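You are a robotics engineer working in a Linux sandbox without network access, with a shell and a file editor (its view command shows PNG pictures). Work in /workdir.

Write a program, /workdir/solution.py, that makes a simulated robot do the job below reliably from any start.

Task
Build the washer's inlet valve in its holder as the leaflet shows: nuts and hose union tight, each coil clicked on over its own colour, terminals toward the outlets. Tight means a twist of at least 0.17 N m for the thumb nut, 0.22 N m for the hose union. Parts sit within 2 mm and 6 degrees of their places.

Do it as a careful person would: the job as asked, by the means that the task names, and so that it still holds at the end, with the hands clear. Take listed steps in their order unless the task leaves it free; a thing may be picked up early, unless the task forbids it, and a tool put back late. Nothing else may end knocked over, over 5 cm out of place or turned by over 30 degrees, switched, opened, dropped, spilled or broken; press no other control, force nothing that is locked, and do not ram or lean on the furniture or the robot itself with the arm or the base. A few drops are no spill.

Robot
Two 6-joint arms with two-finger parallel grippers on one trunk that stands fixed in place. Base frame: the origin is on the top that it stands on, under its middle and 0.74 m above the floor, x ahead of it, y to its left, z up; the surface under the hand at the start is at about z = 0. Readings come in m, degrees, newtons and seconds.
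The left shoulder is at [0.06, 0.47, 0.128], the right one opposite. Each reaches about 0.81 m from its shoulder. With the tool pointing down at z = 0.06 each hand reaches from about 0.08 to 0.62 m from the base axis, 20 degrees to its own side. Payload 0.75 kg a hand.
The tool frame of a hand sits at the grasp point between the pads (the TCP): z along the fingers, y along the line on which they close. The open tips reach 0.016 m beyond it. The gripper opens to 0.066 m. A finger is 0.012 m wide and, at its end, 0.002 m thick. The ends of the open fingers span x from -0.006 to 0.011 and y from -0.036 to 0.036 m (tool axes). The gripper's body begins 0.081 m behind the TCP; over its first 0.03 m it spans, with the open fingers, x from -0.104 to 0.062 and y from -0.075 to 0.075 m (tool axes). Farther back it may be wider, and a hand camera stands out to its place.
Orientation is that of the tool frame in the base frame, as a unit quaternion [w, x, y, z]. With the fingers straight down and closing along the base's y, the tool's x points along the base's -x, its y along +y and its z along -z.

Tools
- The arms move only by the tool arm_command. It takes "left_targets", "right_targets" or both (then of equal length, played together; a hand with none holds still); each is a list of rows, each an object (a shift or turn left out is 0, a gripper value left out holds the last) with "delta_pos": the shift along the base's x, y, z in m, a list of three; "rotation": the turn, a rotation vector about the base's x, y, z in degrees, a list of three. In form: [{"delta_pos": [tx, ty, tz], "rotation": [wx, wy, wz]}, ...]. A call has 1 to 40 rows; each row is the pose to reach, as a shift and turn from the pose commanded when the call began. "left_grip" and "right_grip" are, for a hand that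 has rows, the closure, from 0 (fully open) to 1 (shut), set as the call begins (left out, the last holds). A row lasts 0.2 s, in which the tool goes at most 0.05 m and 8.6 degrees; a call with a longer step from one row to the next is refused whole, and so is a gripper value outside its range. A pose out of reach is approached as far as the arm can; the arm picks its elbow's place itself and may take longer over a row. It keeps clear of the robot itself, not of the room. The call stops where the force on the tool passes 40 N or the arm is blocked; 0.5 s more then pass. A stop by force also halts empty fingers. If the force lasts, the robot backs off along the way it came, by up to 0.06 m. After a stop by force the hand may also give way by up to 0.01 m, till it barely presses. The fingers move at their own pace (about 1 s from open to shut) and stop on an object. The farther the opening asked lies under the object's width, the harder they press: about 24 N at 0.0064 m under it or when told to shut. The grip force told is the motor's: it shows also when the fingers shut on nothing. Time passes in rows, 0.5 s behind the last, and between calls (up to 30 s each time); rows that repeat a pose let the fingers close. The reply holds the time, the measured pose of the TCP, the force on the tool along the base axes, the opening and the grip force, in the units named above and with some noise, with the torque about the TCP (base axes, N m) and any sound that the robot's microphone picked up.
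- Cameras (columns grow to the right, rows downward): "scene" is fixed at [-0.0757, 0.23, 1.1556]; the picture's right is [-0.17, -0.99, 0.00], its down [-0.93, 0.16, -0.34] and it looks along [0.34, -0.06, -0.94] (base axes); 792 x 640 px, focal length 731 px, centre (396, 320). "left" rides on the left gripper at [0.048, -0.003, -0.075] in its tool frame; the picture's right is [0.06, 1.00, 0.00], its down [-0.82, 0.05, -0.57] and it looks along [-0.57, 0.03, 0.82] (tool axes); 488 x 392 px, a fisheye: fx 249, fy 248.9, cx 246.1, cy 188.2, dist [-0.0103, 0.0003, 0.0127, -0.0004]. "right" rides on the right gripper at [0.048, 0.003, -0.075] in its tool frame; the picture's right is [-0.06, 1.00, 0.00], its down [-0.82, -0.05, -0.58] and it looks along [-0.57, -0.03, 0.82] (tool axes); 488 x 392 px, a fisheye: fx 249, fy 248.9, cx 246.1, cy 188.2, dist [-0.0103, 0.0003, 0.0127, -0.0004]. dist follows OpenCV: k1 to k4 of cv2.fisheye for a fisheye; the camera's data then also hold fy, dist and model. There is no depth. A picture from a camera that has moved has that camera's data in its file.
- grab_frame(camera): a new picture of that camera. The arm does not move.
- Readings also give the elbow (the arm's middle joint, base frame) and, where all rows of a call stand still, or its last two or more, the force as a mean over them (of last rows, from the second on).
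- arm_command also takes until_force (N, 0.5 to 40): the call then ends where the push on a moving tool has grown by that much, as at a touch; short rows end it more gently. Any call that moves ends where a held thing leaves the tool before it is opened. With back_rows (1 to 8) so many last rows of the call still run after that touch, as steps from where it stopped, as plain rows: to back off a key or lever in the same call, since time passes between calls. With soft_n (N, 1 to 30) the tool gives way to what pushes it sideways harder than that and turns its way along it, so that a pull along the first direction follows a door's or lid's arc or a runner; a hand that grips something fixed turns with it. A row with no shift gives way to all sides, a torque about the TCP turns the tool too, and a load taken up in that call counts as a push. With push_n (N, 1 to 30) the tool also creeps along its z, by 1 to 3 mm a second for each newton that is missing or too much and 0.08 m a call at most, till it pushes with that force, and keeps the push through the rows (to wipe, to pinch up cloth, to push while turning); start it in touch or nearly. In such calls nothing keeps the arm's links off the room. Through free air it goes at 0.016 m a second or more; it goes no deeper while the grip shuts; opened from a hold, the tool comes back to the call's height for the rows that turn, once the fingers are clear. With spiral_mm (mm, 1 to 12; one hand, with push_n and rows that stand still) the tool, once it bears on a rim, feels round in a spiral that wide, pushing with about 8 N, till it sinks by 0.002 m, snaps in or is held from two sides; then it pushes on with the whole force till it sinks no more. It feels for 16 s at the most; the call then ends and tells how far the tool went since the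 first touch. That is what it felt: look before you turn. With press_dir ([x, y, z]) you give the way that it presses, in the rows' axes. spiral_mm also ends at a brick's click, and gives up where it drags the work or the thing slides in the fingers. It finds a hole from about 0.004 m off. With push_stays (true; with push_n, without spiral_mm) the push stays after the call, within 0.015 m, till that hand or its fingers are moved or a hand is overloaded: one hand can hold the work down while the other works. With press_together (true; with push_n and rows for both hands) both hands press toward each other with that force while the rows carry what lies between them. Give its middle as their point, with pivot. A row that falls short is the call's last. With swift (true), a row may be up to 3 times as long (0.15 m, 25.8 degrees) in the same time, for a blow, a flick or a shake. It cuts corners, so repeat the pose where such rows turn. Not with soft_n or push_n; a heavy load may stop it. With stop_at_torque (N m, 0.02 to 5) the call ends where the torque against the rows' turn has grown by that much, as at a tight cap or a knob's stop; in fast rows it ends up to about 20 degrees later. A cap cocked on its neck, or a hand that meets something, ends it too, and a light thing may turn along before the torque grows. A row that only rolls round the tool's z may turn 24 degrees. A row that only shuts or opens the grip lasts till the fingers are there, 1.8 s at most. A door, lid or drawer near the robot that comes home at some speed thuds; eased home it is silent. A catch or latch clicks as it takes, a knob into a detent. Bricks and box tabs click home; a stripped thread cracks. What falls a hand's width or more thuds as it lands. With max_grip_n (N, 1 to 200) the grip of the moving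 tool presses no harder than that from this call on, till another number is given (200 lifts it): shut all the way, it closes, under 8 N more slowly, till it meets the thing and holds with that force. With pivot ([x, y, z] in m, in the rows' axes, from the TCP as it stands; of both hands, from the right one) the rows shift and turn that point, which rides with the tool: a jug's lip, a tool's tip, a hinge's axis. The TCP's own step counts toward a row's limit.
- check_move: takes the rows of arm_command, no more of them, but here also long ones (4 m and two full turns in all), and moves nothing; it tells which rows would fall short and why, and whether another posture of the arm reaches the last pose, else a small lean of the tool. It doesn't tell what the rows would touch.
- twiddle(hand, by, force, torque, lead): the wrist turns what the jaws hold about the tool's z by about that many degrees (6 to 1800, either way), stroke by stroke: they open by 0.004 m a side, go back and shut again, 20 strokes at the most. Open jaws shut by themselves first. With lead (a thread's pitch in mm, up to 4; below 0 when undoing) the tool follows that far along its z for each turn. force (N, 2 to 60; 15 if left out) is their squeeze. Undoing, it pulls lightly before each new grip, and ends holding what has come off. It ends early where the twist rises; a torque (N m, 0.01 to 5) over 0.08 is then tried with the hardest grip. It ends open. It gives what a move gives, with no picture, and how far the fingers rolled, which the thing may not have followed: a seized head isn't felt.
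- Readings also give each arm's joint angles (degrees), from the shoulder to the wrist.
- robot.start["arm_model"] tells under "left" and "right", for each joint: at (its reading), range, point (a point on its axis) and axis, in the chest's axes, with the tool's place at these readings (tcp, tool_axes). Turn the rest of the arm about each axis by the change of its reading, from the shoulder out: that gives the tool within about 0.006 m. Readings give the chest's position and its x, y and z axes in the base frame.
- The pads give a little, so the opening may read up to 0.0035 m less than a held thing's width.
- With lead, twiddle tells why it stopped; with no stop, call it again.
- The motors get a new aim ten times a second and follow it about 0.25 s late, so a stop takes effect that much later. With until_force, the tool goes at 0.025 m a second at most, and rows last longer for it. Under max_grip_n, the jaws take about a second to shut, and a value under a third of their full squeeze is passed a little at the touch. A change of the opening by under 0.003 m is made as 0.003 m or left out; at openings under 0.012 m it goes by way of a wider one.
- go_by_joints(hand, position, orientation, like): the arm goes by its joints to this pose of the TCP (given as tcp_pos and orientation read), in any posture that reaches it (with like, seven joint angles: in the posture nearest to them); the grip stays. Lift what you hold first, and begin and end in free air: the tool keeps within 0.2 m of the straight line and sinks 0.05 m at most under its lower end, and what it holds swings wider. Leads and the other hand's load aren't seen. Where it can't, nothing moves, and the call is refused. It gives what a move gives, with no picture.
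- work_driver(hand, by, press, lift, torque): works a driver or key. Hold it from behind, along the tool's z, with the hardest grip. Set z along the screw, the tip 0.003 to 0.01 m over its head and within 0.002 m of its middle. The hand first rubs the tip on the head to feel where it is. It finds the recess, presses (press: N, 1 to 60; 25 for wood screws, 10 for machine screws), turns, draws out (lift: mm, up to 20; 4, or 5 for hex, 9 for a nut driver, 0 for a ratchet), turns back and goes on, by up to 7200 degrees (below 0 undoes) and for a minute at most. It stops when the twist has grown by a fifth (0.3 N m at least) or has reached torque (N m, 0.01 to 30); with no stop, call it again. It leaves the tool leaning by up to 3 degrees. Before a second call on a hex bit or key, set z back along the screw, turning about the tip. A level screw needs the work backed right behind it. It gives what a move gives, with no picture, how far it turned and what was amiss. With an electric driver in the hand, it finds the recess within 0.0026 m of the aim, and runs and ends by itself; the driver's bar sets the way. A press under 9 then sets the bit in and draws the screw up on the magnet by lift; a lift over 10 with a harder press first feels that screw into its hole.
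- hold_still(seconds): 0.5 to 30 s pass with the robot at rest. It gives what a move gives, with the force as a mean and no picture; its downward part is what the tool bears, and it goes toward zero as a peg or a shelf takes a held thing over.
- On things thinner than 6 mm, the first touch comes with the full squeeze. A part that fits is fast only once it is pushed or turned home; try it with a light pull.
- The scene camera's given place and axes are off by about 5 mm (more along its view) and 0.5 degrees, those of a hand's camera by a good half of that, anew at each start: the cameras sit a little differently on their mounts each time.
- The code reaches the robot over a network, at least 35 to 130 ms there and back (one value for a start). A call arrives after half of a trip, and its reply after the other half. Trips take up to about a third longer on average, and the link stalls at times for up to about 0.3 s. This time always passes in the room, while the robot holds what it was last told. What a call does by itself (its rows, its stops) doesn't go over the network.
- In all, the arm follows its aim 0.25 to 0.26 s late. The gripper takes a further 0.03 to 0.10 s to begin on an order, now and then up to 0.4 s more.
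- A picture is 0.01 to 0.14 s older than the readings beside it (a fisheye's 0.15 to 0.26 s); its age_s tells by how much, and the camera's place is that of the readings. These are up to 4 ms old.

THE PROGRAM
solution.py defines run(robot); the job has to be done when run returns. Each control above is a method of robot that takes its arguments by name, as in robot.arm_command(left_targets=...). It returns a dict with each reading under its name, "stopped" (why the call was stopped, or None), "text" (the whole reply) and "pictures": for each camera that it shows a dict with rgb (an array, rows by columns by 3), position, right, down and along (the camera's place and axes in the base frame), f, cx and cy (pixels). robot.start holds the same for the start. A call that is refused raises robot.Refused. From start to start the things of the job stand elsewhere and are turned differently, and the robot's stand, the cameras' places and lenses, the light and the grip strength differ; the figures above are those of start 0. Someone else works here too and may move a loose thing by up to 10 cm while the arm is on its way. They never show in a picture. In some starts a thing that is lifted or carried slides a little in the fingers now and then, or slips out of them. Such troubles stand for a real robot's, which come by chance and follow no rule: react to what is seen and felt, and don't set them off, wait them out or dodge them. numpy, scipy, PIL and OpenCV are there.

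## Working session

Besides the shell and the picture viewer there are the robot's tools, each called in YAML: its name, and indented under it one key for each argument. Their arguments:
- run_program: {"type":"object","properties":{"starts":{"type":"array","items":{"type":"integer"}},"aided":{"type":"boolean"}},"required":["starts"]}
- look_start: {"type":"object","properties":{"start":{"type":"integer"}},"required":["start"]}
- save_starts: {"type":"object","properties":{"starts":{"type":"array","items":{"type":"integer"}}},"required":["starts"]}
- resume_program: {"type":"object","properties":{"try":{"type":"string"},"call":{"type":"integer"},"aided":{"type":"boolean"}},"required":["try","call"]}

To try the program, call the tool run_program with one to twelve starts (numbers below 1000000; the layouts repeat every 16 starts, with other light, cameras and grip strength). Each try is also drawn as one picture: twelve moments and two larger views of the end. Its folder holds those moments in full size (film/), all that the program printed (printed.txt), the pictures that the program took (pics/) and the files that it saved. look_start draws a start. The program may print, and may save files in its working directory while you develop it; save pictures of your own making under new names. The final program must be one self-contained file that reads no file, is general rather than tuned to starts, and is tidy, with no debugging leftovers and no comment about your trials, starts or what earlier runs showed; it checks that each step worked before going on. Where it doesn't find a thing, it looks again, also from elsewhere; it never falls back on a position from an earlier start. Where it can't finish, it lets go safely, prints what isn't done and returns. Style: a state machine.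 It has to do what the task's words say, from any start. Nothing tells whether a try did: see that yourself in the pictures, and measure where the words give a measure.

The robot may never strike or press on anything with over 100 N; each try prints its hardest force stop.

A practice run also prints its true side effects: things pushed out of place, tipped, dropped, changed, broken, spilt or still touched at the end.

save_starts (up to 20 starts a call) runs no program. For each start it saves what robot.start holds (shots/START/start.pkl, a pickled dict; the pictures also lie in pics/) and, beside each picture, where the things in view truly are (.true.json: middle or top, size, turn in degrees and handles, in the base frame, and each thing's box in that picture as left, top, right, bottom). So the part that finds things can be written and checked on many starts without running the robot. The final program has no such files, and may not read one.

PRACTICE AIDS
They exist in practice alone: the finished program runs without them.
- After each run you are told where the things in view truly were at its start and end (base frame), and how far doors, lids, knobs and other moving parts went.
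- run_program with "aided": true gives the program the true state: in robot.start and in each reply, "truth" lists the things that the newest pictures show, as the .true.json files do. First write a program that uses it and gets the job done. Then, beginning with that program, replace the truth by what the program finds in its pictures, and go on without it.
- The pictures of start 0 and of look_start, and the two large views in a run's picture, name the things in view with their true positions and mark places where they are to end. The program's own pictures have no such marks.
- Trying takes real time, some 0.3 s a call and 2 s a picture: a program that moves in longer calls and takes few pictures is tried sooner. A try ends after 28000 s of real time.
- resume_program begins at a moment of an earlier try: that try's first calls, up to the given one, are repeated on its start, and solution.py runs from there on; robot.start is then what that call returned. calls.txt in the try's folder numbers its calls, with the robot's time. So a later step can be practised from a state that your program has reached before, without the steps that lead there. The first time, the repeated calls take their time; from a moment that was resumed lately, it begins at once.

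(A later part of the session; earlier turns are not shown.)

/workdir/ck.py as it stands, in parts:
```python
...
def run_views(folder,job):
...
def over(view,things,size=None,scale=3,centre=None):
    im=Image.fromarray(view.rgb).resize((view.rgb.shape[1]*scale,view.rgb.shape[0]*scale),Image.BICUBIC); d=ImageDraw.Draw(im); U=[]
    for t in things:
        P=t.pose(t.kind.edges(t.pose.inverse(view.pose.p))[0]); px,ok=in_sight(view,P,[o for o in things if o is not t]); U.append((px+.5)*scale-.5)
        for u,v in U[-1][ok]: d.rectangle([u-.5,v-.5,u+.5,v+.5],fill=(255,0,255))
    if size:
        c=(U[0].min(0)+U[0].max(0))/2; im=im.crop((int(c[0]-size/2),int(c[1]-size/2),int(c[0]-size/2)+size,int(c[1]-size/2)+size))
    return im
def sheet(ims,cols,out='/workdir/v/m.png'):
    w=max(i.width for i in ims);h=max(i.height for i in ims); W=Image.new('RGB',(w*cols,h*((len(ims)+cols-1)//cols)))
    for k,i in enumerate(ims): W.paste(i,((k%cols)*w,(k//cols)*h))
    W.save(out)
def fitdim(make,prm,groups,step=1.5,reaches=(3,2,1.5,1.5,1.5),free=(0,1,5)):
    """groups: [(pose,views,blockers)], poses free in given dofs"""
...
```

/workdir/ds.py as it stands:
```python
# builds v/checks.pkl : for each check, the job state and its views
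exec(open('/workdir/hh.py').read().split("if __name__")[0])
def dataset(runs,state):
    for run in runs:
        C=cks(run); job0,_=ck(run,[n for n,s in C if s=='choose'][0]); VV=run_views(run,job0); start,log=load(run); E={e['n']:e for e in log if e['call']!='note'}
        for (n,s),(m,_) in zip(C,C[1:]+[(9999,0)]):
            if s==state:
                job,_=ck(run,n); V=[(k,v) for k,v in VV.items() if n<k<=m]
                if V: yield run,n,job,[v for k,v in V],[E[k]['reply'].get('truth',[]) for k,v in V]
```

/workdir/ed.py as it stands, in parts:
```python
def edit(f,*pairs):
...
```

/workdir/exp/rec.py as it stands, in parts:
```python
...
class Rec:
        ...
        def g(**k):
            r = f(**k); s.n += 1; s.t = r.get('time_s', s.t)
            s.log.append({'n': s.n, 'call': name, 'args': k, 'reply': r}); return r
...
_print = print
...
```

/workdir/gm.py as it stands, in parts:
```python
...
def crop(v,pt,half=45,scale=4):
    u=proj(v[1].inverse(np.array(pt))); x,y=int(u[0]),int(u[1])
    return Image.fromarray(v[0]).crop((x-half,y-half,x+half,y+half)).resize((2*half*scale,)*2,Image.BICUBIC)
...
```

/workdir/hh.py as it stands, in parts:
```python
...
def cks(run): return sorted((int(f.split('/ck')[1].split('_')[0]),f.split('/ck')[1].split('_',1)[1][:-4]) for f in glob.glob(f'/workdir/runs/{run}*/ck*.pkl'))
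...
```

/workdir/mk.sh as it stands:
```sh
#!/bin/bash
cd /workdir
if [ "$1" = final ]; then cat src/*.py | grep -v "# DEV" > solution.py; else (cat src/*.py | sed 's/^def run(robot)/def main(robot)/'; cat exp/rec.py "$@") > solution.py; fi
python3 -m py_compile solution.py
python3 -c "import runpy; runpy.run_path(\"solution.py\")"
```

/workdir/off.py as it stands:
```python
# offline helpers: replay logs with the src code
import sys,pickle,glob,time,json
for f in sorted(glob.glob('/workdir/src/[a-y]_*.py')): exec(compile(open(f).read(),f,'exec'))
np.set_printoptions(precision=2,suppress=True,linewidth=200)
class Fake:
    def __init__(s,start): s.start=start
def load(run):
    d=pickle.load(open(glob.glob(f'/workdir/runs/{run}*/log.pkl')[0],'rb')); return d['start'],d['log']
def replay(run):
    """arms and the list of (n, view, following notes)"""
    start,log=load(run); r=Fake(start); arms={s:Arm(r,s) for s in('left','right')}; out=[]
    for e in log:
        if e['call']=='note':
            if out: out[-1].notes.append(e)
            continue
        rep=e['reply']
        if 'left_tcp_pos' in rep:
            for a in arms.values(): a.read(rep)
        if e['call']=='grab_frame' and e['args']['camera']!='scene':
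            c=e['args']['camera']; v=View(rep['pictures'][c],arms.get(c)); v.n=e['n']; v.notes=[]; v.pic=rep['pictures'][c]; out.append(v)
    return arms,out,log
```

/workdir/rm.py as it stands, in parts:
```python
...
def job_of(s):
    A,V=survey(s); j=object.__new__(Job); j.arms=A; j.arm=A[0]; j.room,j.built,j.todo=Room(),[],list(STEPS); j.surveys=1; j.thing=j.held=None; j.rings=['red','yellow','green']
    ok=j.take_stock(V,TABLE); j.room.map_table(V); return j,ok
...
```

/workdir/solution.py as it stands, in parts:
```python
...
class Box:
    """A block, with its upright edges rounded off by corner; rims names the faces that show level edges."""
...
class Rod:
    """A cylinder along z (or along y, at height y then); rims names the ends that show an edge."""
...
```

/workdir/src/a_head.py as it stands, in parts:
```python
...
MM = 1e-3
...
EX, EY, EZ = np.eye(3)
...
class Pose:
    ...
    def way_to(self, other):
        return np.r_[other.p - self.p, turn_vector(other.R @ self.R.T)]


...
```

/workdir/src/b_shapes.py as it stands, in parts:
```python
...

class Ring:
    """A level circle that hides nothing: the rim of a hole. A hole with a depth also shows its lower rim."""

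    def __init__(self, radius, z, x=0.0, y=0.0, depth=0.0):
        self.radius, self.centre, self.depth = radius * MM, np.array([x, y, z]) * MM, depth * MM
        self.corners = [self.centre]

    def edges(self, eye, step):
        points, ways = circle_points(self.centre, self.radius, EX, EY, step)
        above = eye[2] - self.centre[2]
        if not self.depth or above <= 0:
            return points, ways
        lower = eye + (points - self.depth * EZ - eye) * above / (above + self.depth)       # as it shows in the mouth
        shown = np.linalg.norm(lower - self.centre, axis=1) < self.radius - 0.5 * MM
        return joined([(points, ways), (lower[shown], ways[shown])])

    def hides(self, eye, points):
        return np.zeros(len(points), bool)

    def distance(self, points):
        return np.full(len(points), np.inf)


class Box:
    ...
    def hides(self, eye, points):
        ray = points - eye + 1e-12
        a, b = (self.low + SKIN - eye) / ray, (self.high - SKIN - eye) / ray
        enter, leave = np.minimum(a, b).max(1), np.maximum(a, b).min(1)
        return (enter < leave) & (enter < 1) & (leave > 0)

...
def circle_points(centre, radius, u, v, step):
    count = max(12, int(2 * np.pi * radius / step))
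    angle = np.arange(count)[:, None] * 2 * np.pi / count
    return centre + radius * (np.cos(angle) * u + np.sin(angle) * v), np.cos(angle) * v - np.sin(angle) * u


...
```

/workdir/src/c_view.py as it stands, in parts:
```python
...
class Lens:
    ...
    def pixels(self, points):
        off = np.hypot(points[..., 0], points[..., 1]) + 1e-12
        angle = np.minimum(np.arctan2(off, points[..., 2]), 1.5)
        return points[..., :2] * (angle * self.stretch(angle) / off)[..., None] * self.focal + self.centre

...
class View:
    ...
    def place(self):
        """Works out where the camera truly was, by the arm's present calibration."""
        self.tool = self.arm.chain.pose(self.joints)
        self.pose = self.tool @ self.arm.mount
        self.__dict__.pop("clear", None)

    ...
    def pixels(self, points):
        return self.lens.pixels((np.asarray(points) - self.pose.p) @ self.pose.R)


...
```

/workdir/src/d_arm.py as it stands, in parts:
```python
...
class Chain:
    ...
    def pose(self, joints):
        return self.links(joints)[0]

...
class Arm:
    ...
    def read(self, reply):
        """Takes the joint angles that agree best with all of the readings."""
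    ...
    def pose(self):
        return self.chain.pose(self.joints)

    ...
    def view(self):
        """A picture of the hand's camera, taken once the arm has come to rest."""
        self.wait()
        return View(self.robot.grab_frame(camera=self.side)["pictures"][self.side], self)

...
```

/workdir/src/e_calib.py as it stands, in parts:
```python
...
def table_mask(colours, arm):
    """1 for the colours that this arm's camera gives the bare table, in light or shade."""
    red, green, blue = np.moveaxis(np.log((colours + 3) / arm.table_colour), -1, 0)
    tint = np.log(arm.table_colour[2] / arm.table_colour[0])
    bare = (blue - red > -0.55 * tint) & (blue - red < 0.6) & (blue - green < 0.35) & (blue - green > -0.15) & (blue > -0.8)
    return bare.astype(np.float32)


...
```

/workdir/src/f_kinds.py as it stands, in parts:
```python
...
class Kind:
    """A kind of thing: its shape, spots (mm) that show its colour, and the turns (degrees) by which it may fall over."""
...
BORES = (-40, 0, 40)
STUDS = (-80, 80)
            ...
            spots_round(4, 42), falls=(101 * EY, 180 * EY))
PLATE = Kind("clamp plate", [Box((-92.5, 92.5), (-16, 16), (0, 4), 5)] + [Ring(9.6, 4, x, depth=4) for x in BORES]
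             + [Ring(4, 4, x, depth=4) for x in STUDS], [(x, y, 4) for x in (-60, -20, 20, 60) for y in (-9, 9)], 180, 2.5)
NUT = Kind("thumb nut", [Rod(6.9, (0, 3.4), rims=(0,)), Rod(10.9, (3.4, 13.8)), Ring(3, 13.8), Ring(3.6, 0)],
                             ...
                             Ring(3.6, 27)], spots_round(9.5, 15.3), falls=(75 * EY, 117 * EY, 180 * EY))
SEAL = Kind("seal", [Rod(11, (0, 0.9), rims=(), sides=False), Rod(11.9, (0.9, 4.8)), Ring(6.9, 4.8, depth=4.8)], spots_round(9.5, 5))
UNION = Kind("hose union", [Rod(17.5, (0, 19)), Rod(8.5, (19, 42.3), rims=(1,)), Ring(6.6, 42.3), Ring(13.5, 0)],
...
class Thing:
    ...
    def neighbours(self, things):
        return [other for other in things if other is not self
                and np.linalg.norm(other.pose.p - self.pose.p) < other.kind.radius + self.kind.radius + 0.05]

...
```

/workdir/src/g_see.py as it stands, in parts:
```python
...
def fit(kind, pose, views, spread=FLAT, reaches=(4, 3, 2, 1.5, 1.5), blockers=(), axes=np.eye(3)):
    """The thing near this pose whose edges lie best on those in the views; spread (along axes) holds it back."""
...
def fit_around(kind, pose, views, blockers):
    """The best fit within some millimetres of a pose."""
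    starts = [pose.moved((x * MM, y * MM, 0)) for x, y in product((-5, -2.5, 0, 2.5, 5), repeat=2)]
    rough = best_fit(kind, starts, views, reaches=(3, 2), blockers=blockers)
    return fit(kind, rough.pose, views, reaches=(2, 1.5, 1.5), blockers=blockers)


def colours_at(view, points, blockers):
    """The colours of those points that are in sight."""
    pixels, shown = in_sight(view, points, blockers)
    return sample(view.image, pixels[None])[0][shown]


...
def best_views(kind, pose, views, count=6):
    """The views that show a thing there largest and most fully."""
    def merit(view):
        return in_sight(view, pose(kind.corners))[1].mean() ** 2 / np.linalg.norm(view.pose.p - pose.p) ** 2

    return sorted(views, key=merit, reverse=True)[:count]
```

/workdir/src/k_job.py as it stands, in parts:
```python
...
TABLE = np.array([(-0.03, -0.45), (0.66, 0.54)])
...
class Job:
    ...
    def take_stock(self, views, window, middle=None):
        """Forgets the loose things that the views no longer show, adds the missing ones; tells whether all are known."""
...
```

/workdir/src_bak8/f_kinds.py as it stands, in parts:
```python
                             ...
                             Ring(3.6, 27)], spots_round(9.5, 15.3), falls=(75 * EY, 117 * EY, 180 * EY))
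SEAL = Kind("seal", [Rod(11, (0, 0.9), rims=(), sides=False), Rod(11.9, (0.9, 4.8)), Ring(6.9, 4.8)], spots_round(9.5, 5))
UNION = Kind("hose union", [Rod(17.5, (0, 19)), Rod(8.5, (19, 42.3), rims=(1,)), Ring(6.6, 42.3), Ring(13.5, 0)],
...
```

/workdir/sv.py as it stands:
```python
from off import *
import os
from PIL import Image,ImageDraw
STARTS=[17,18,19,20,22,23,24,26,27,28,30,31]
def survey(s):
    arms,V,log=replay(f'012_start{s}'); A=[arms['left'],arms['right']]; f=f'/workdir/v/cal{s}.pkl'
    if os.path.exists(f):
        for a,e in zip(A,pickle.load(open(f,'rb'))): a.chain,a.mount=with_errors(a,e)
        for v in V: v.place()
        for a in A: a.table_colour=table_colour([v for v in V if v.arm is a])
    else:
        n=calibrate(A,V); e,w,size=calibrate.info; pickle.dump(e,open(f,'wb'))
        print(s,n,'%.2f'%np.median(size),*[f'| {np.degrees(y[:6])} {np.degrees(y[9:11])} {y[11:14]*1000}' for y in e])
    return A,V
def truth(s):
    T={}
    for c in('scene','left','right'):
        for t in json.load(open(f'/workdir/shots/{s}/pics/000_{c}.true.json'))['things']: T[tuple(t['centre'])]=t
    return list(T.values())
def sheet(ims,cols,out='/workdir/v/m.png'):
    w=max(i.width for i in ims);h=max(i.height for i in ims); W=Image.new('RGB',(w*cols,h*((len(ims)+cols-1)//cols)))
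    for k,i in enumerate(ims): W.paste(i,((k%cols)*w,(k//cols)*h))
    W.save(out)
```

```bash
cd /workdir && cat hh.py; cat ck.py | head -60; cat rm.py; cat ed.py; ls runs | tail -30
```

```text
# hh.py RUN: error of the believed in-hand place (tool axes, mm) at each carry / put_in / later checkpoint, against the truth
exec(open('/workdir/off.py').read()); exec(open('/workdir/ck.py').read().replace('from off import *',''))
NAME={'body':'valve body','strainer':'inlet strainer','seal':'seal ring'}
MID={'body':(0,19.3,24),'thumb nut':(0,0,8),'diaphragm':(0,0,8),'plunger':(0,0,15),'guide tube':(0,0,21),'clamp plate':(0,0,2),'strainer':(0,0,14),'seal':(0,0,2.5),'hose union':(0,0,21),'coil':(0,-4,13)}
def cks(run): return sorted((int(f.split('/ck')[1].split('_')[0]),f.split('/ck')[1].split('_',1)[1][:-4]) for f in glob.glob(f'/workdir/runs/{run}*/ck*.pkl'))
def mid(t,pose=None): return (pose or t.pose)(np.array(MID[t.kind.name])*MM)
def true_near(T,t,p):
    c=[x for x in T if NAME.get(t.kind.name,t.kind.name) in x['name'] and 'block' not in x['name']]
    return min(c,key=lambda x:np.linalg.norm(x['centre']-p)) if c else None
def gauge(run,log):
    n=[n for n,s in cks(run) if s=='choose'][0]; job,_=ck(run,n); T={tuple(t['centre']):t for e in log if e['n']<=n and e['call']!='note' for t in e['reply'].get('truth',[])}.values(); A,B=[],[]
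    for t in job.room.things:
        if t.kind.name in MID and t.kind is not BODY:
            x=true_near(T,t,mid(t))
            if x and np.linalg.norm(x['centre']-mid(t))<.015: A.append(x['centre'][:2]); B.append(mid(t)[:2])
    A,B=np.array(A)@(1,1j),np.array(B)@(1,1j); w=np.vdot(A-A.mean(),B-B.mean()); w/=abs(w)
    return lambda c:(lambda z:np.array([z.real,z.imag,c[2]]))((c[0]+1j*c[1]-A.mean())*w+B.mean())
if __name__=='__main__':
  run=sys.argv[1]; start,log=load(run); G=gauge(run,log); E={e['n']:e for e in log if e['call']!='note'}; C=cks(run)
  for i,(n,s) in enumerate(C):
    if s in('carry','put_in','set_down'):
        job,_=ck(run,n); a=job.arm; out=[]
        for k in ([n-1,n] if s=='carry' else [n]):
            r=E[k]['reply']
            if k<n and 'left_tcp_pos' not in r: r={**E[k-1]['reply'],**r}
            if k<n or 'left_tcp_pos' in r: a.read(r)
            p=mid(job.thing,a.pose@job.held); x=true_near(r.get('truth',[]),job.thing,p)
            out.append(str((a.pose.R.T@(G(x['centre'])-p)*1000).round(1))+(' t%d'%x.get('tilt',0)) if x else '-')
        _print(('\n%d %-12s %s '%(n,job.thing.kind.name,a.side[0]) if s=='carry' else '')+' '.join(out),end=' ')
  _print()
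# load a checkpoint offline: from ck import *; job,name=ck('014_start17',152)
from off import *
exec(open('/workdir/exp/rec.py').read())
from PIL import Image,ImageDraw
class _R: start=None; Refused=Exception
REC=Rec(_R())
def ck(folder,n=None):
    if n is None: n=max(int(f.split('/ck')[1].split('_')[0]) for f in glob.glob(f'/workdir/runs/{folder}*/ck*.pkl'))
    return restore(folder,n)
def run_views(folder,job):
    start,log=load(folder); A={a.side:a for a in job.arms}; V={}
    for e in log:
        if e['call']=='note': continue
        rep=e['reply']
        if 'left_tcp_pos' in rep:
            for a in A.values(): a.read(rep)
        if e['call']=='grab_frame' and e['args']['camera']!='scene':
            c=e['args']['camera']; V[e['n']]=View(rep['pictures'][c],A[c])
    return V
def over(view,things,size=None,scale=3,centre=None):
    im=Image.fromarray(view.rgb).resize((view.rgb.shape[1]*scale,view.rgb.shape[0]*scale),Image.BICUBIC); d=ImageDraw.Draw(im); U=[]
    for t in things:
        P=t.pose(t.kind.edges(t.pose.inverse(view.pose.p))[0]); px,ok=in_sight(view,P,[o for o in things if o is not t]); U.append((px+.5)*scale-.5)
        for u,v in U[-1][ok]: d.rectangle([u-.5,v-.5,u+.5,v+.5],fill=(255,0,255))
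    if size:
        c=(U[0].min(0)+U[0].max(0))/2; im=im.crop((int(c[0]-size/2),int(c[1]-size/2),int(c[0]-size/2)+size,int(c[1]-size/2)+size))
    return im
def sheet(ims,cols,out='/workdir/v/m.png'):
    w=max(i.width for i in ims);h=max(i.height for i in ims); W=Image.new('RGB',(w*cols,h*((len(ims)+cols-1)//cols)))
    for k,i in enumerate(ims): W.paste(i,((k%cols)*w,(k//cols)*h))
    W.save(out)
def fitdim(make,prm,groups,step=1.5,reaches=(3,2,1.5,1.5,1.5),free=(0,1,5)):
    """groups: [(pose,views,blockers)], poses free in given dofs"""
    names=list(prm); prm=dict(prm); poses=[g[0] for g in groups]; N=len(names)+6*len(groups)
    for reach in reaches:
        H=np.diag(np.r_[[1/2**2]*len(names),np.tile([1e3 if j in free else 1e13 for j in range(6)],len(groups))]); g=np.zeros(N)
        for gi,(_,views,bl) in enumerate(groups):
            P=poses[gi]
            for v in views:
                eye=P.inverse(v.pose.p); sh=make(**prm); pts,ways=joined(p.edges(eye,step*MM) for p in sh); ok=~hidden(sh,eye,pts)
                px,s=in_sight(v,P(pts),bl); ok&=s
                if ok.sum()<6: continue
                al=v.pixels(P(pts+1e-5*ways))-px; nr=unit(al[:,::-1]*(1,-1)+1e-15); off,sure=nearest_edges(v,px[ok],nr[ok],reach)
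                J=np.zeros((ok.sum(),N)); f=lambda q:((v.pixels(q)-px)*nr).sum(1)[ok]
                for j,k in enumerate(names):
                    q=joined(p.edges(eye,step*MM) for p in make(**{**prm,k:prm[k]+1e-3}))[0]
                    if len(q)==len(pts): J[:,j]=f(P(q))/1e-3
                for j in range(6):
                    e=np.eye(6)[j]*1e-6; J[:,len(names)+6*gi+j]=f(P.moved(e[:3],e[3:])(pts))/1e-6
                w=sure/(1+(off/(.3*reach+.2))**2)**2; H+=J.T@(J*w[:,None]); g+=J.T@(w*off)
        x=np.linalg.solve(H,g)
        for j,k in enumerate(names): prm[k]+=x[j]
        poses=[p.moved(y[:3],y[3:]) for p,y in zip(poses,x[len(names):].reshape(-1,6))]
    print({k:round(float(v),2) for k,v in prm.items()},[p.p*1000 for p in poses]); return prm,poses
# offline: take_stock + choose for every step on the saved surveys
exec(open("/workdir/off.py").read()); exec(open("/workdir/sv.py").read().replace("from off import *",""))
exec(open('/workdir/exp/rec.py').read())
class _R: start=None; Refused=Exception
REC=Rec(_R())
def job_of(s):
    A,V=survey(s); j=object.__new__(Job); j.arms=A; j.arm=A[0]; j.room,j.built,j.todo=Room(),[],list(STEPS); j.surveys=1; j.thing=j.held=None; j.rings=['red','yellow','green']
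    ok=j.take_stock(V,TABLE); j.room.map_table(V); return j,ok
if __name__=='__main__':
  _say=say
  for s in map(int,sys.argv[1:]):
    t0=time.time(); say=lambda *a:0; j,ok=job_of(s); print('start',s,ok,'%.0f s'%(time.time()-t0)); out=[]
    while j.todo:
        t0=time.time()
        try: j.choose()
        except Trouble as e: out.append('%s: %s'%(j.todo.pop(0).name,e)); continue
        r=j.route; out.append('%s %s%.1f%s(%d)%s'%(j.step.kind.name[-5:],r.arm.side[0],r.cost,'R'*r.relay,heading_and_lean(r.hold.R)[1][:2].round(2).__abs__().max()/DEG,'[%.0fs]'%(time.time()-t0) if time.time()-t0>3 else '')); j.thing.pose=r.goal
        if not r.relay: j.built.append(j.thing); j.todo.pop(0); j.thing=None
        if len(out)>30: break
    print('  '+'; '.join(out),flush=True)
def edit(f,*pairs):
    s=open(f).read()
    for a,b in pairs:
        if isinstance(a,tuple):
            i=s.index(a[0]); j=s.index(a[1],i); s=s[:i]+b+s[j:]
        else:
            assert a in s,(f,a); s=s.replace(a,b)
    open(f,'w').write(s)
018_start17
019_start17
020_start17
021_start17
022_start17
023_start17
024_start17
025_start17
026_start32
026_start33
026_start34
026_start35
026_start36
026_start37
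027_start32
027_start33
027_start34
027_start35
028_start32
028_start33
028_start34
028_start35
029_start34
030_start34
031_start17
031_start18
032_start38
032_start39
032_start40
032_start41
```

```bash
cd /workdir && cat > t.py <<'E'
exec(open('/workdir/ds.py').read())
say=lambda *a:0
runs=['028_start32','028_start34','032_start39','028_start33','028_start35']
G=[];S=[]
for run in runs:
  for st in ('take','check'):
    for r,n,job,V,T in dataset([run],st):
        if job.thing.kind is PLATE and st=='take':
            t=job.thing; bl=t.neighbours(job.room.things); s=fit_around(PLATE,job.route.start,V[:1],bl); G.append((s.pose,V[:1],bl)); _print(run,n,s.support)
        if job.thing.kind is SEAL and st=='take':
            t=job.thing; bl=t.neighbours(job.room.things); s=fit_around(SEAL,job.route.start,V[:1],bl); S.append((s.pose,V[:1],bl)); _print(run,n,'seal',s.support)
print=_print
mk=lambda r1,z1,r2,z2,r3,z3,r4,z4,w,h:[Box((-92.5, 92.5), (-w, w), (0, h), 5)] + [Ring(r1, z1, x) for x in BORES]+ [Ring(r2, z2, x) for x in BORES]+ [Ring(r3, z3, x) for x in STUDS]+[Ring(r4, z4, x) for x in STUDS]
p,poses=fitdim(mk,dict(r1=10.2,z1=4,r2=9.1,z2=3,r3=4.5,z3=4,r4=3.5,z4=3,w=16,h=4),G,reaches=(1.5,1.2,1,1,1))
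for name,sh in dict(old=[Box((-92.5, 92.5), (-16, 16), (0, 4), 5)] + [Ring(9.6, 4, x) for x in BORES]+ [Ring(4, 4, x) for x in STUDS],
   two=mk(**p), inner=[Box((-92.5, 92.5), (-16, 16), (0, 4), 5)] + [Ring(p['r2'], p['z2'], x) for x in BORES]+ [Ring(p['r4'], p['z4'], x) for x in STUDS],
   bottom=[Box((-92.5, 92.5), (-16, 16), (0, 4), 5)] + [Ring(9.2, 1, x) for x in BORES]+ [Ring(3.6,1, x) for x in STUDS]).items():
    k=Kind('p',sh,[(0,0,0)],180,2.5); F=[fit(k,g[0],g[1],blockers=g[2]) for g in G]
    print(name,[(round(f.support,2),(g[0].way_to(f.pose)[:2]*1000).round(1).tolist()) for f,g in zip(F,G)])
for d in (0,3.4,4.8):
    k=Kind('s',[Rod(11, (0, 0.9), rims=(), sides=False), Rod(11.9, (0.9, 4.8)), Ring(6.9, 4.8, depth=d)],[(0,0,0)]);F=[fit(k,g[0],g[1],blockers=g[2]) for g in S]
    print(d,[(round(f.support,2),(g[0].way_to(f.pose)[:2]*1000).round(1).tolist()) for f,g in zip(F,S)])
E
./mk.sh exp/x.py; time python3 t.py
```

```text
{'r1': 10.2, 'z1': 4.0, 'r2': 9.1, 'z2': 3.0, 'r3': 4.5, 'z3': 4.0, 'r4': 3.5, 'z4': 3.0, 'w': 16.0, 'h': 4.0} []
old []
two []
inner []
bottom []
0 []
3.4 []
4.8 []
real	0m6.756s
user	0m6.242s
sys	0m0.547s
```

```bash
cd /workdir && ls runs/032_start39 | grep ck | sed 's/ck[0-9]*_//' | sort | uniq -c; ls runs/028_start34 | grep ck | sed 's/ck[0-9]*_//' | sort | uniq -c
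```

```text
      1 begin.pkl
     18 carry.pkl
     14 check.pkl
     27 choose.pkl
      1 finish.pkl
      1 give_up.pkl
     14 let_go.pkl
     14 put_in.pkl
      9 recover.pkl
      2 screw.pkl
      9 search.pkl
      3 set_down.pkl
      2 survey.pkl
      1 begin.pkl
     17 carry.pkl
     17 check.pkl
     15 choose.pkl
      1 finish.pkl
      1 give_up.pkl
     12 let_go.pkl
     16 put_in.pkl
      5 recover.pkl
      5 screw.pkl
      2 search.pkl
      1 set_down.pkl
      1 survey.pkl
      5 tamp.pkl
```

```bash
cd /workdir && cat >> ds.py <<'E'
def looks(runs):
    """(run,n,job at carry,views of the choose/take state before it)"""
    for run in runs:
        C=cks(run); job0,_=ck(run,[n for n,s in C if s=='choose'][0]); VV=run_views(run,job0)
        for (n,s),(m,t) in zip(C,C[1:]):
            if t=='carry' and s=='choose':
                job,_=ck(run,m); V=[v for k,v in VV.items() if n<k<=m]
                if V: yield run,m,job,V
E
python3 - <<'E'
s=open('/workdir/t.py').read()
i=s.index('for run in runs:'); j=s.index('print=_print')
s=s[:i]+'''for run,n,job,V in looks(runs):
    t=job.thing; bl=t.neighbours(job.room.things)
    if t.kind in (PLATE,SEAL):
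        s=fit_around(t.kind,t.pose,V[:1],bl); (G if t.kind is PLATE else S).append((s.pose,V[:1],bl)); _print(run,n,t.kind.name,s.support)
'''+s[j:]
s=s.replace("'028_start35']","'028_start35','030_start34']")
open('/workdir/t.py','w').write(s)
E
time python3 t.py
```

```text
028_start34 759 clamp plate 0.6509851193350785
032_start39 465 clamp plate 0.6914946394032786
032_start39 839 seal 0.6872713980018788
032_start39 1001 seal 0.706673027965198
028_start33 711 clamp plate 0.6771201105748853
030_start34 1235 seal 0.5855718011481172
030_start34 1263 seal 0.7529372164748581
{'r1': 10.25, 'z1': 3.71, 'r2': 9.1, 'z2': 3.0, 'r3': 4.25, 'z3': 3.67, 'r4': 3.5, 'z4': 3.0, 'w': 16.07, 'h': 3.7} [array([ 573.16, -123.19,   14.75]), array([ 489.  , -178.16,   14.47]), array([ 501.98, -101.58,   14.41])]
old [(np.float64(0.72), [-0.0, -0.1]), (np.float64(0.78), [-0.0, -0.0]), (np.float64(0.75), [0.0, -0.0])]
two [(np.float64(0.81), [0.2, 1.2]), (np.float64(0.83), [-0.0, 0.9]), (np.float64(0.82), [-0.0, 0.9])]
inner [(np.float64(0.85), [-0.0, -0.1]), (np.float64(0.93), [-0.0, 0.7]), (np.float64(0.9), [0.0, 0.2])]
bottom [(np.float64(0.85), [-0.0, -0.1]), (np.float64(0.93), [-0.0, 0.7]), (np.float64(0.9), [0.0, 0.2])]
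0 [(np.float64(0.72), [0.0, 0.0]), (np.float64(0.78), [-0.0, -0.0]), (np.float64(0.61), [-0.0, 0.0]), (np.float64(0.8), [-0.0, 0.0])]
3.4 [(np.float64(0.67), [-0.0, 0.0]), (np.float64(0.74), [-0.0, -0.0]), (np.float64(0.57), [-0.0, 0.0]), (np.float64(0.79), [0.0, 0.0])]
4.8 [(np.float64(0.69), [0.0, 0.0]), (np.float64(0.7), [-0.0, -0.0]), (np.float64(0.59), [-0.0, 0.0]), (np.float64(0.76), [-0.0, -0.0])]
real	0m4.417s
user	0m4.180s
sys	0m0.263s
```

```bash
cd /workdir && cat >> t.py <<'E'
ims=[]
for g in G[:2]:
  v=g[1][0]
  for sh in (mk(**p)[:4]+mk(**p)[7:9],):
    k=Kind('p',sh,[(0,0,0)],180,2.5); f=fit(k,g[0],g[1],blockers=g[2]); im=over(v,[f],scale=4); px=v.pixels(f.pose(k.corners))*4
    ims.append(im.crop((int(px[:,0].min()-20),int(px[:,1].min()-20),int(px[:,0].max()+20),int(px[:,1].max()+20))))
sheet(ims,1)
E
python3 t.py >/dev/null; python3 hh.py 032_start39 | grep plate; python3 hh.py 028_start34 | grep plate;  python3 hh.py 028_start33 | grep plate
```

```text
465 clamp plate  r [-0.5 -0.3  0.5] t0 [-0.8 -0.5  0.1] t1 [-0.7 -0.   0.8] t0 
759 clamp plate  r [-1.  -0.5  1. ] t0 [-0.7 -0.4  1.3] t1 [-0.4 -0.8  0.6] t0 
814 clamp plate  r [-0.  -0.1  1. ] t0 [-0.2 -0.4  0.9] t0 [-0.7  0.1  0.4] t1 
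829 clamp plate  r [-1.2 -0.3  1.2] t1 [-1.  -0.   0.9] t1 [-1.  -0.9  1. ] t1 
711 clamp plate  r [-1.3  0.   0.8] t0 [-0.7  0.  -0. ] t1 [-0.4 -0.2  0.7] t0 
752 clamp plate  r [-0.9 -0.1  0.4] t0 [-0.7 -0.5  0.4] t0 [-0.7 -0.5  0.2] t1 
```

View /workdir/v/m.png

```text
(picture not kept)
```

```bash
cd /workdir && python3 - <<'E'
from ed import edit
edit('src/b_shapes.py',(('class Ring:','    def hides(self, eye, points):\n        return np.zeros'),'''class Ring:
    """A level circle that hides nothing: the rim of a hole."""

    def __init__(self, radius, z, x=0.0, y=0.0):
        self.radius, self.centre = radius * MM, np.array([x, y, z]) * MM
        self.corners = [self.centre]

    def edges(self, eye, step):
        return circle_points(self.centre, self.radius, EX, EY, step)

'''))
edit('src/f_kinds.py',('''[Box((-92.5, 92.5), (-16, 16), (0, 4), 5)] + [Ring(9.6, 4, x, depth=4) for x in BORES]
             + [Ring(4, 4, x, depth=4) for x in STUDS]''','''[Box((-92.5, 92.5), (-16, 16), (0, 3.8), 5)] + [Ring(10.2, 3.8, x) for x in BORES]
             + [Ring(4.2, 3.8, x) for x in STUDS]'''),('Ring(6.9, 4.8, depth=4.8)','Ring(6.9, 4.8)'))
E
./mk.sh exp/x.py && time python3 rm.py 17 18 19 20 22 23 2>&1 | cut -c1-420
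```

```text
start 17 True 35 s
  body l1.4(9); hragm l2.7(0)[5s]; hragm l2.7(0)[3s]; hragm l3.7(14); unger l0.6(0); unger l1.3(14); unger r1.2(0)[3s];  tube l0.3(0);  tube l0.3(0);  tube l0.3(0); plate r2.9(14); b nut r1.4R(0); b nut l1.4(0); b nut r1.4(0); ainer l1.4(14); seal r1.9R(0); seal l1.7(0); union r0.4R(0); union l0.4(0); coil r0.7R(0); coil l0.6(0); coil r2.3R(0); coil l2.2(0); coil r3.0(0)
start 18 True 37 s
  body l1.0(0); hragm l2.7(0); hragm l2.7(0); hragm l3.4(14); unger l1.3(14)[3s]; unger r1.3(14)[3s]; unger r1.0(0);  tube l0.3(0);  tube l0.3(0);  tube l0.3(0); plate r3.4(25); b nut l2.4R(14); b nut l1.4(0); b nut r2.4(0); ainer l1.5(14); seal r1.9R(0); seal l1.7(0); union r0.4R(0); union l0.4(0); coil r0.7R(0); coil l0.6(0); coil r2.5R(0); coil l2.2(0); coil r2.6(0)
start 19 True 34 s
  body l1.5(9); hragm l2.7(0)[3s]; hragm l2.7(0)[5s]; hragm l2.7(0); unger l1.3(14)[3s]; unger r1.3(14)[3s]; unger r1.0(0);  tube l0.3(0);  tube l0.4(0);  tube l0.3(0); plate r3.0(14); b nut r2.5R(14); b nut l1.4(0); b nut r1.4(0); ainer l1.5(14); seal r1.9R(0); seal l1.7(0); union r0.4R(0); union l0.4(0); coil r0.8R(0); coil l0.6(0); coil r2.3R(0); coil l2.2(0); coil r2.7(0)
start 20 True 36 s
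  body l1.5(9); hragm l2.7(0)[3s]; hragm l2.7(0)[6s]; hragm l2.7(0)[3s]; unger l1.3(14)[3s]; unger r1.3(14)[3s]; unger r0.6(0);  tube l0.3(0);  tube l0.6(0);  tube l0.4(0); plate r2.9(14); b nut r1.4R(0); b nut l1.4(0); b nut r2.3R(14); b nut r1.4(0); ainer l0.8(0); seal r2.0R(0); seal l1.7(0); union r0.4R(0); union l0.4(0); coil r0.8R(0); coil l0.7(0); coil r2.3R(0); coil l2.2(0); coil r2.2(0)
start 22 True 38 s
  body l1.0(0); hragm l2.7(0)[5s]; hragm l2.7(0)[3s]; hragm l2.7(0)[3s]; unger r1.6(14)[4s]; unger r1.3(14)[4s]; unger r0.6(0);  tube l0.3(0);  tube l0.3(0);  tube l0.4(0); plate r4.3(14); b nut r1.4R(0); b nut l1.4(0); b nut r1.4(0); ainer l1.2(0); seal r2.0R(0); seal l1.7(0); union r0.4R(0); union l0.4(0); coil l1.9(0); coil r2.3R(0); coil l2.2(0); coil r2.2(0)
start 23 True 37 s
  body l1.4(0); hragm l2.7(0)[5s]; hragm l3.2(0); hragm l3.5(14); unger l0.6(0); unger l1.3(14); unger r0.6(0);  tube l0.3(0);  tube l0.3(0);  tube l0.5(0); plate r2.9(14); b nut r2.3R(14); b nut l1.5(0); b nut r2.7R(14); b nut l1.5(0); ainer l1.8(14); seal r2.6R(0); seal l2.1(0); union r0.4R(0); union l0.4(0); coil r0.8R(0); coil l0.7(0); coil r2.4R(0); coil l2.3(0); coil r2.2(0)
real	6m59.714s
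user	7m5.724s
sys	0m3.363s
```

```bash
cd /workdir && time python3 rm.py 24 26 27 28 30 31 2>&1 | cut -c1-420
```

```text
start 24 True 35 s
  body l1.5(9); hragm l2.7(0)[5s]; hragm l2.7(0)[3s]; hragm l2.7(0)[3s]; unger l0.7(0); unger l1.3(14); unger r0.9(0);  tube l0.3(0);  tube l0.3(0);  tube l0.3(0); plate r4.1(34); b nut r1.4R(0); b nut l1.4(0); b nut r1.4(0); ainer l1.8(14); seal r1.9R(0); seal l1.7(0); union r0.4R(0); union l0.4(0); coil r0.7R(0); coil l0.6(0); coil r2.3R(0); coil l2.2(0); coil r2.5(0)
start 26 True 36 s
  body l1.6(9); hragm l2.7(0)[6s]; hragm l2.7(0)[3s]; hragm l2.7(0)[5s]; unger r1.3(14)[3s]; unger r1.3(14)[4s]; unger r0.6(0);  tube l0.3(0);  tube l0.4(0);  tube l1.1(0); plate r2.9(0); b nut l1.4(0); b nut r1.4(0); ainer l1.5(14); seal r2.1R(0); seal l1.8(0); union r0.5R(0); union l0.5(0); coil l1.6(0); coil r2.3R(0); coil l2.3(0); coil r2.2(0)
start 27 False 37 s
  body l1.1(0); hragm l2.7(0)[5s]; hragm l2.7(0)[5s]; hragm l3.4(14); unger r0.7(0); unger r0.6(0); unger r0.6(0);  tube l0.3(0);  tube l0.3(0);  tube l0.4(0); plate r2.3(0); b nut r1.4R(0); b nut l1.4(0); b nut r1.4(0); ainer l1.1(0); seal: not found; union r0.4(0); coil r0.7(0); coil r2.4(0); coil r2.3(0)
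start 28 True 38 s
  body l1.0(0); hragm l2.7(0)[5s]; hragm l2.7(0)[3s]; hragm l2.7(0); unger l1.3(14)[3s]; unger r1.3(14)[3s]; unger r1.1(0);  tube l0.3(0);  tube l0.3(0);  tube l0.3(0); plate r3.0(14); b nut l2.3(0); b nut r1.4(0); ainer l1.2(0); seal r1.9R(0); seal l1.7(0); union r0.4R(0); union l0.4(0); coil r0.7R(0); coil l0.6(0); coil r2.3R(0); coil l2.2(0); coil r2.8(0)
start 30 True 36 s
  body l1.5(9); hragm l2.7(0)[6s]; hragm l2.7(0)[5s]; hragm l3.4(14); unger l0.9(0); unger r1.3(0); unger r0.6(0);  tube l0.3(0);  tube l0.3(0);  tube l0.9(0); plate r2.8(0); b nut r2.7R(0); b nut l2.0(0); b nut r1.4(0); ainer l1.5(14); seal r2.0R(0)[4s]; seal l1.7(0); union r0.4R(0); union l0.4(0); coil r1.4(0); coil r2.3R(0); coil l2.2(0); coil r2.3(0)
start 31 False 35 s
  body l1.3(0); hragm l2.7(0); hragm l2.7(0); hragm l3.2(0); unger l0.6(0); unger l0.6(0); unger r1.1(0);  tube l0.3(0);  tube l0.3(0);  tube l0.8(0); plate r4.9(24); b nut r1.4R(0); b nut l1.4(0); b nut r1.4(0); ainer l0.8(0); seal: not found; union r0.4R(0); union l0.4(0); coil r0.7R(0); coil l0.6(0); coil r2.4R(0); coil l2.2(0); coil r2.8(0)
real	6m54.199s
user	7m1.083s
sys	0m2.965s
```

```bash
cd /workdir && cat > t.py <<'E'
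exec(open('/workdir/rm.py').read().split("if __name__")[0])
_sf=stands_free
def stands_free(t,v,o):
    global stands_free
    me=stands_free; stands_free=_sf; r=_sf(t,v,o); stands_free=me; b,n=_sf.share; _print('  %s %s s%.2f %d/%d=%.2f'%(t.kind.name,(t.pose.p*1000).round(),t.support,b,n,b/max(n,1)),r); 
    if t.kind is SEAL: ims.extend(over(x,[t]+o,300,2) for x in best_views(t.kind,t.pose,v))
    return r
say=lambda *a:0
ims=[]
for s in (27,31): j,ok=job_of(s)
sheet(ims[:18],6)
E
time python3 t.py
```

```text
  holder [159.  31.  -0.] s0.67 724/796=0.91 True
  holder [159.  42.  -0.] s0.42 695/797=0.87 True
  body [260. 355.  -0.] s0.74 690/719=0.96 True
  body [254. 316.   0.] s0.43 618/700=0.88 True
  clamp plate [ 345. -264.   14.] s0.54 600/612=0.98 True
  rack [  26. -218.    0.] s0.75 532/627=0.85 True
  rack [  25. -208.    0.] s0.60 516/632=0.82 True
  seal [  36. -279.   22.] s0.65 7/28=0.25 FalseTraceback (most recent call last):
  File "/workdir/t.py", line 10, in <module>
    for s in (27,31): j,ok=job_of(s)
                           ~~~~~~^^^
  File "<string>", line 8, in job_of
  File "/workdir/src/k_job.py", line 180, in take_stock
    found = find(kind, candidates, views, missing, room.things)
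  File "/workdir/src/j_find.py", line 47, in find
    if thing.support > 0.42 and coloured_like(kind, thing.colour) and stands_free(thing, views, taken):
                                                                      ~~~~~~~~~~~^^^^^^^^^^^^^^^^^^^^^
  File "/workdir/t.py", line 6, in stands_free
    if t.kind is SEAL: ims.extend(over(x,[t]+o,300,2) for x in best_views(t.kind,t.pose,v))
                       ~~~~~~~~~~^^^^^^^^^^^^^^^^^^^^^^^^^^^^^^^^^^^^^^^^^^^^^^^^^^^^^^^^^^
  File "/workdir/t.py", line 6, in <genexpr>
    if t.kind is SEAL: ims.extend(over(x,[t]+o,300,2) for x in best_views(t.kind,t.pose,v))
                                  ^^^^
NameError: name 'over' is not defined

real	0m19.173s
user	0m19.445s
sys	0m0.488s
```

View /workdir/v/m.png

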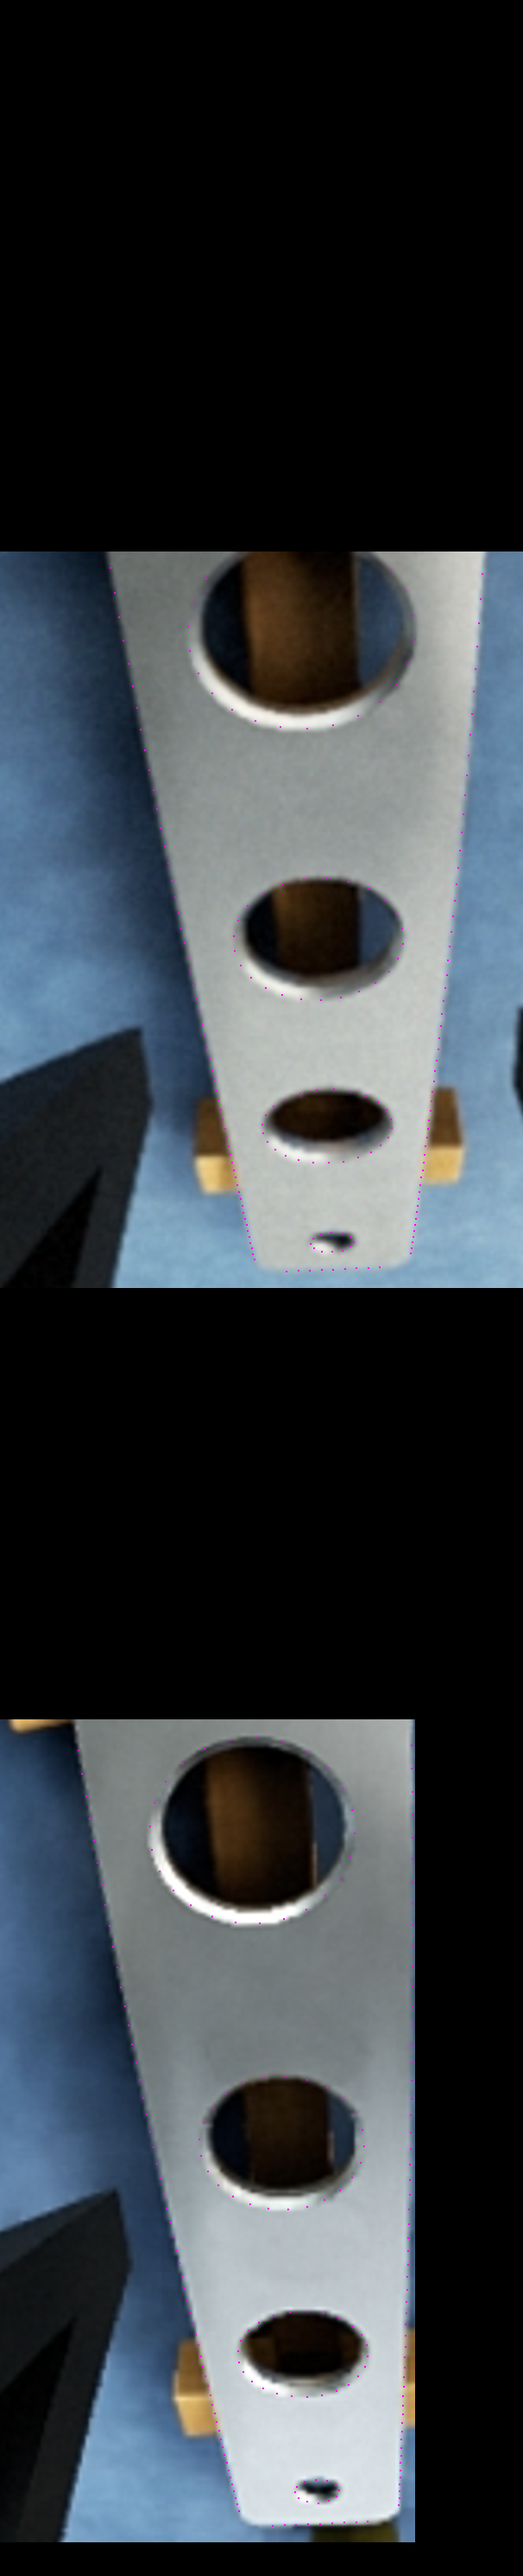

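```bash
cd /workdir && grep -n "cand\|found" runs/032_start39/say.txt | tail -12; cat > t.py <<'E'
exec(open('/workdir/ds.py').read())
exec(open('/workdir/rm.py').read().split("class _R")[0].split('\n',1)[1].replace("exec(open('/workdir/exp/rec.py').read())","").replace('exec(open("/workdir/off.py").read());',''))
exec('def job_of'+open('/workdir/rm.py').read().split("def job_of")[1].split("if __name__")[0])
def share(thing,views,others,gap):
    points = circle_points(thing.middle * (1, 1, 0), thing.kind.radius + gap * MM, EX, EY, 4 * MM)[0]
    bare = np.concatenate([table_mask(colours_at(view, points, others + [thing]), view.arm) for view in best_views(thing.kind, thing.pose, views)])
    return '%d/%d=%.2f'%(bare.sum(),len(bare),bare.mean())
def stands_free(t,v,o):
    r=[share(t,v,o,g) for g in (12,22,30)]
    if min(float(x.split('=')[1]) for x in r)<.75: _print('  %s %s s%.2f'%(t.kind.name,(t.pose.p*1000).round(),t.support),r)
    return True
say=lambda *a:0
for s in (27,31,22): _print(s); j,ok=job_of(s)
for run,n,job,V,T in dataset(['032_start39'],'search'):
    if n>1000:
        _print(n); job.room.things.remove(job.thing); place=job.thing.middle; job.take_stock(V,place[:2] + [[-0.17], [0.17]], place)
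for run,n,job,V,T in dataset(['032_start39'],'survey'):
    if n>900:
        _print(n); job.surveys=2; job.take_stock(V,TABLE)
E
time python3 t.py
```

```text
258:923/1559    cand seal [138.6   8.8  -0. ] y-0.0 s0.83 0.89 [2.01 0.69 0.31]
259:923/1559 found seal [138.6   8.8  -0. ] y-0.0 s0.83
263:946/1602    cand seal [138.3   8.8  -0. ] y-0.0 s0.82 0.89 [2.14 0.75 0.35]
264:946/1602 found seal [138.3   8.8  -0. ] y-0.0 s0.82
268:969/1644    cand seal [137.6   8.   -0.1] y-0.0 s0.81 0.89 [2.04 0.75 0.33]
269:969/1644 found seal [137.6   8.   -0.1] y-0.0 s0.81
273:991/1686    cand seal [137.2   6.8  -0. ] y-0.0 s0.84 0.89 [2.1  0.73 0.33]
274:991/1686 found seal [137.2   6.8  -0. ] y-0.0 s0.84
280:1128/1928    cand seal [522.7 316.9  22. ] y-0.0 s0.46 0.22 [1.27 0.83 0.52]
281:1128/1928 found seal [522.7 316.9  22. ] y-0.0 s0.46
285:1147/1981    cand seal [588.3 446.4   0. ] y-0.0 s0.46 0.36 [1.   0.59 0.38]
286:1147/1981 found seal [588.3 446.4   0. ] y-0.0 s0.46Traceback (most recent call last):
  File "/workdir/t.py", line 2, in <module>
    exec(open('/workdir/rm.py').read().split("class _R")[0].split('\n',1)[1].replace("exec(open('/workdir/exp/rec.py').read())","").replace('exec(open("/workdir/off.py").read());',''))
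    ~~~~^^^^^^^^^^^^^^^^^^^^^^^^^^^^^^^^^^^^^^^^^^^^^^^^^^^^^^^^^^^^^^^^^^^^^^^^^^^^^^^^^^^^^^^^^^^^^^^^^^^^^^^^^^^^^^^^^^^^^^^^^^^^^^^^^^^^^^^^^^^^^^^^^^^^^^^^^^^^^^^^^^^^^^^^^^^^^^^^
  File "<string>", line 1
    exec(open("/workdir/sv.py").read().replace("from off import *",""))
IndentationError: unexpected indent

real	0m0.270s
user	0m0.459s
sys	0m0.016s
```

```bash
cd /workdir && python3 - <<'E'
s=open('t.py').read().split('\n')
s[1]='exec(open("/workdir/sv.py").read().replace("from off import *",""))'
open('t.py','w').write('\n'.join(s))
E
time python3 t.py
```

```text
27
  seal [  36. -279.   22.] s0.65 ['7/28=0.25', '101/123=0.82', '148/177=0.84']
31
  body [418. 365.  -0.] s0.45 ['401/543=0.74', '420/574=0.73', '426/616=0.69']
  seal [ 144. -161.   22.] s0.73 ['21/58=0.36', '195/213=0.92', '277/293=0.95']
22
1009
1135
  seal [588. 446.   0.] s0.46 ['0/83=0.00', '0/132=0.00', '4/169=0.02']
1021
  seal [523. 317.  22.] s0.46 ['0/208=0.00', '41/279=0.15', '90/339=0.27']/workdir/t.py:7: RuntimeWarning: Mean of empty slice.
  return '%d/%d=%.2f'%(bare.sum(),len(bare),bare.mean())
numpy/_core/_methods.py:144: RuntimeWarning: invalid value encountered in divide
  ret = ret.dtype.type(ret / rcount)

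real	1m51.800s
user	1m54.869s
sys	0m2.111s
```

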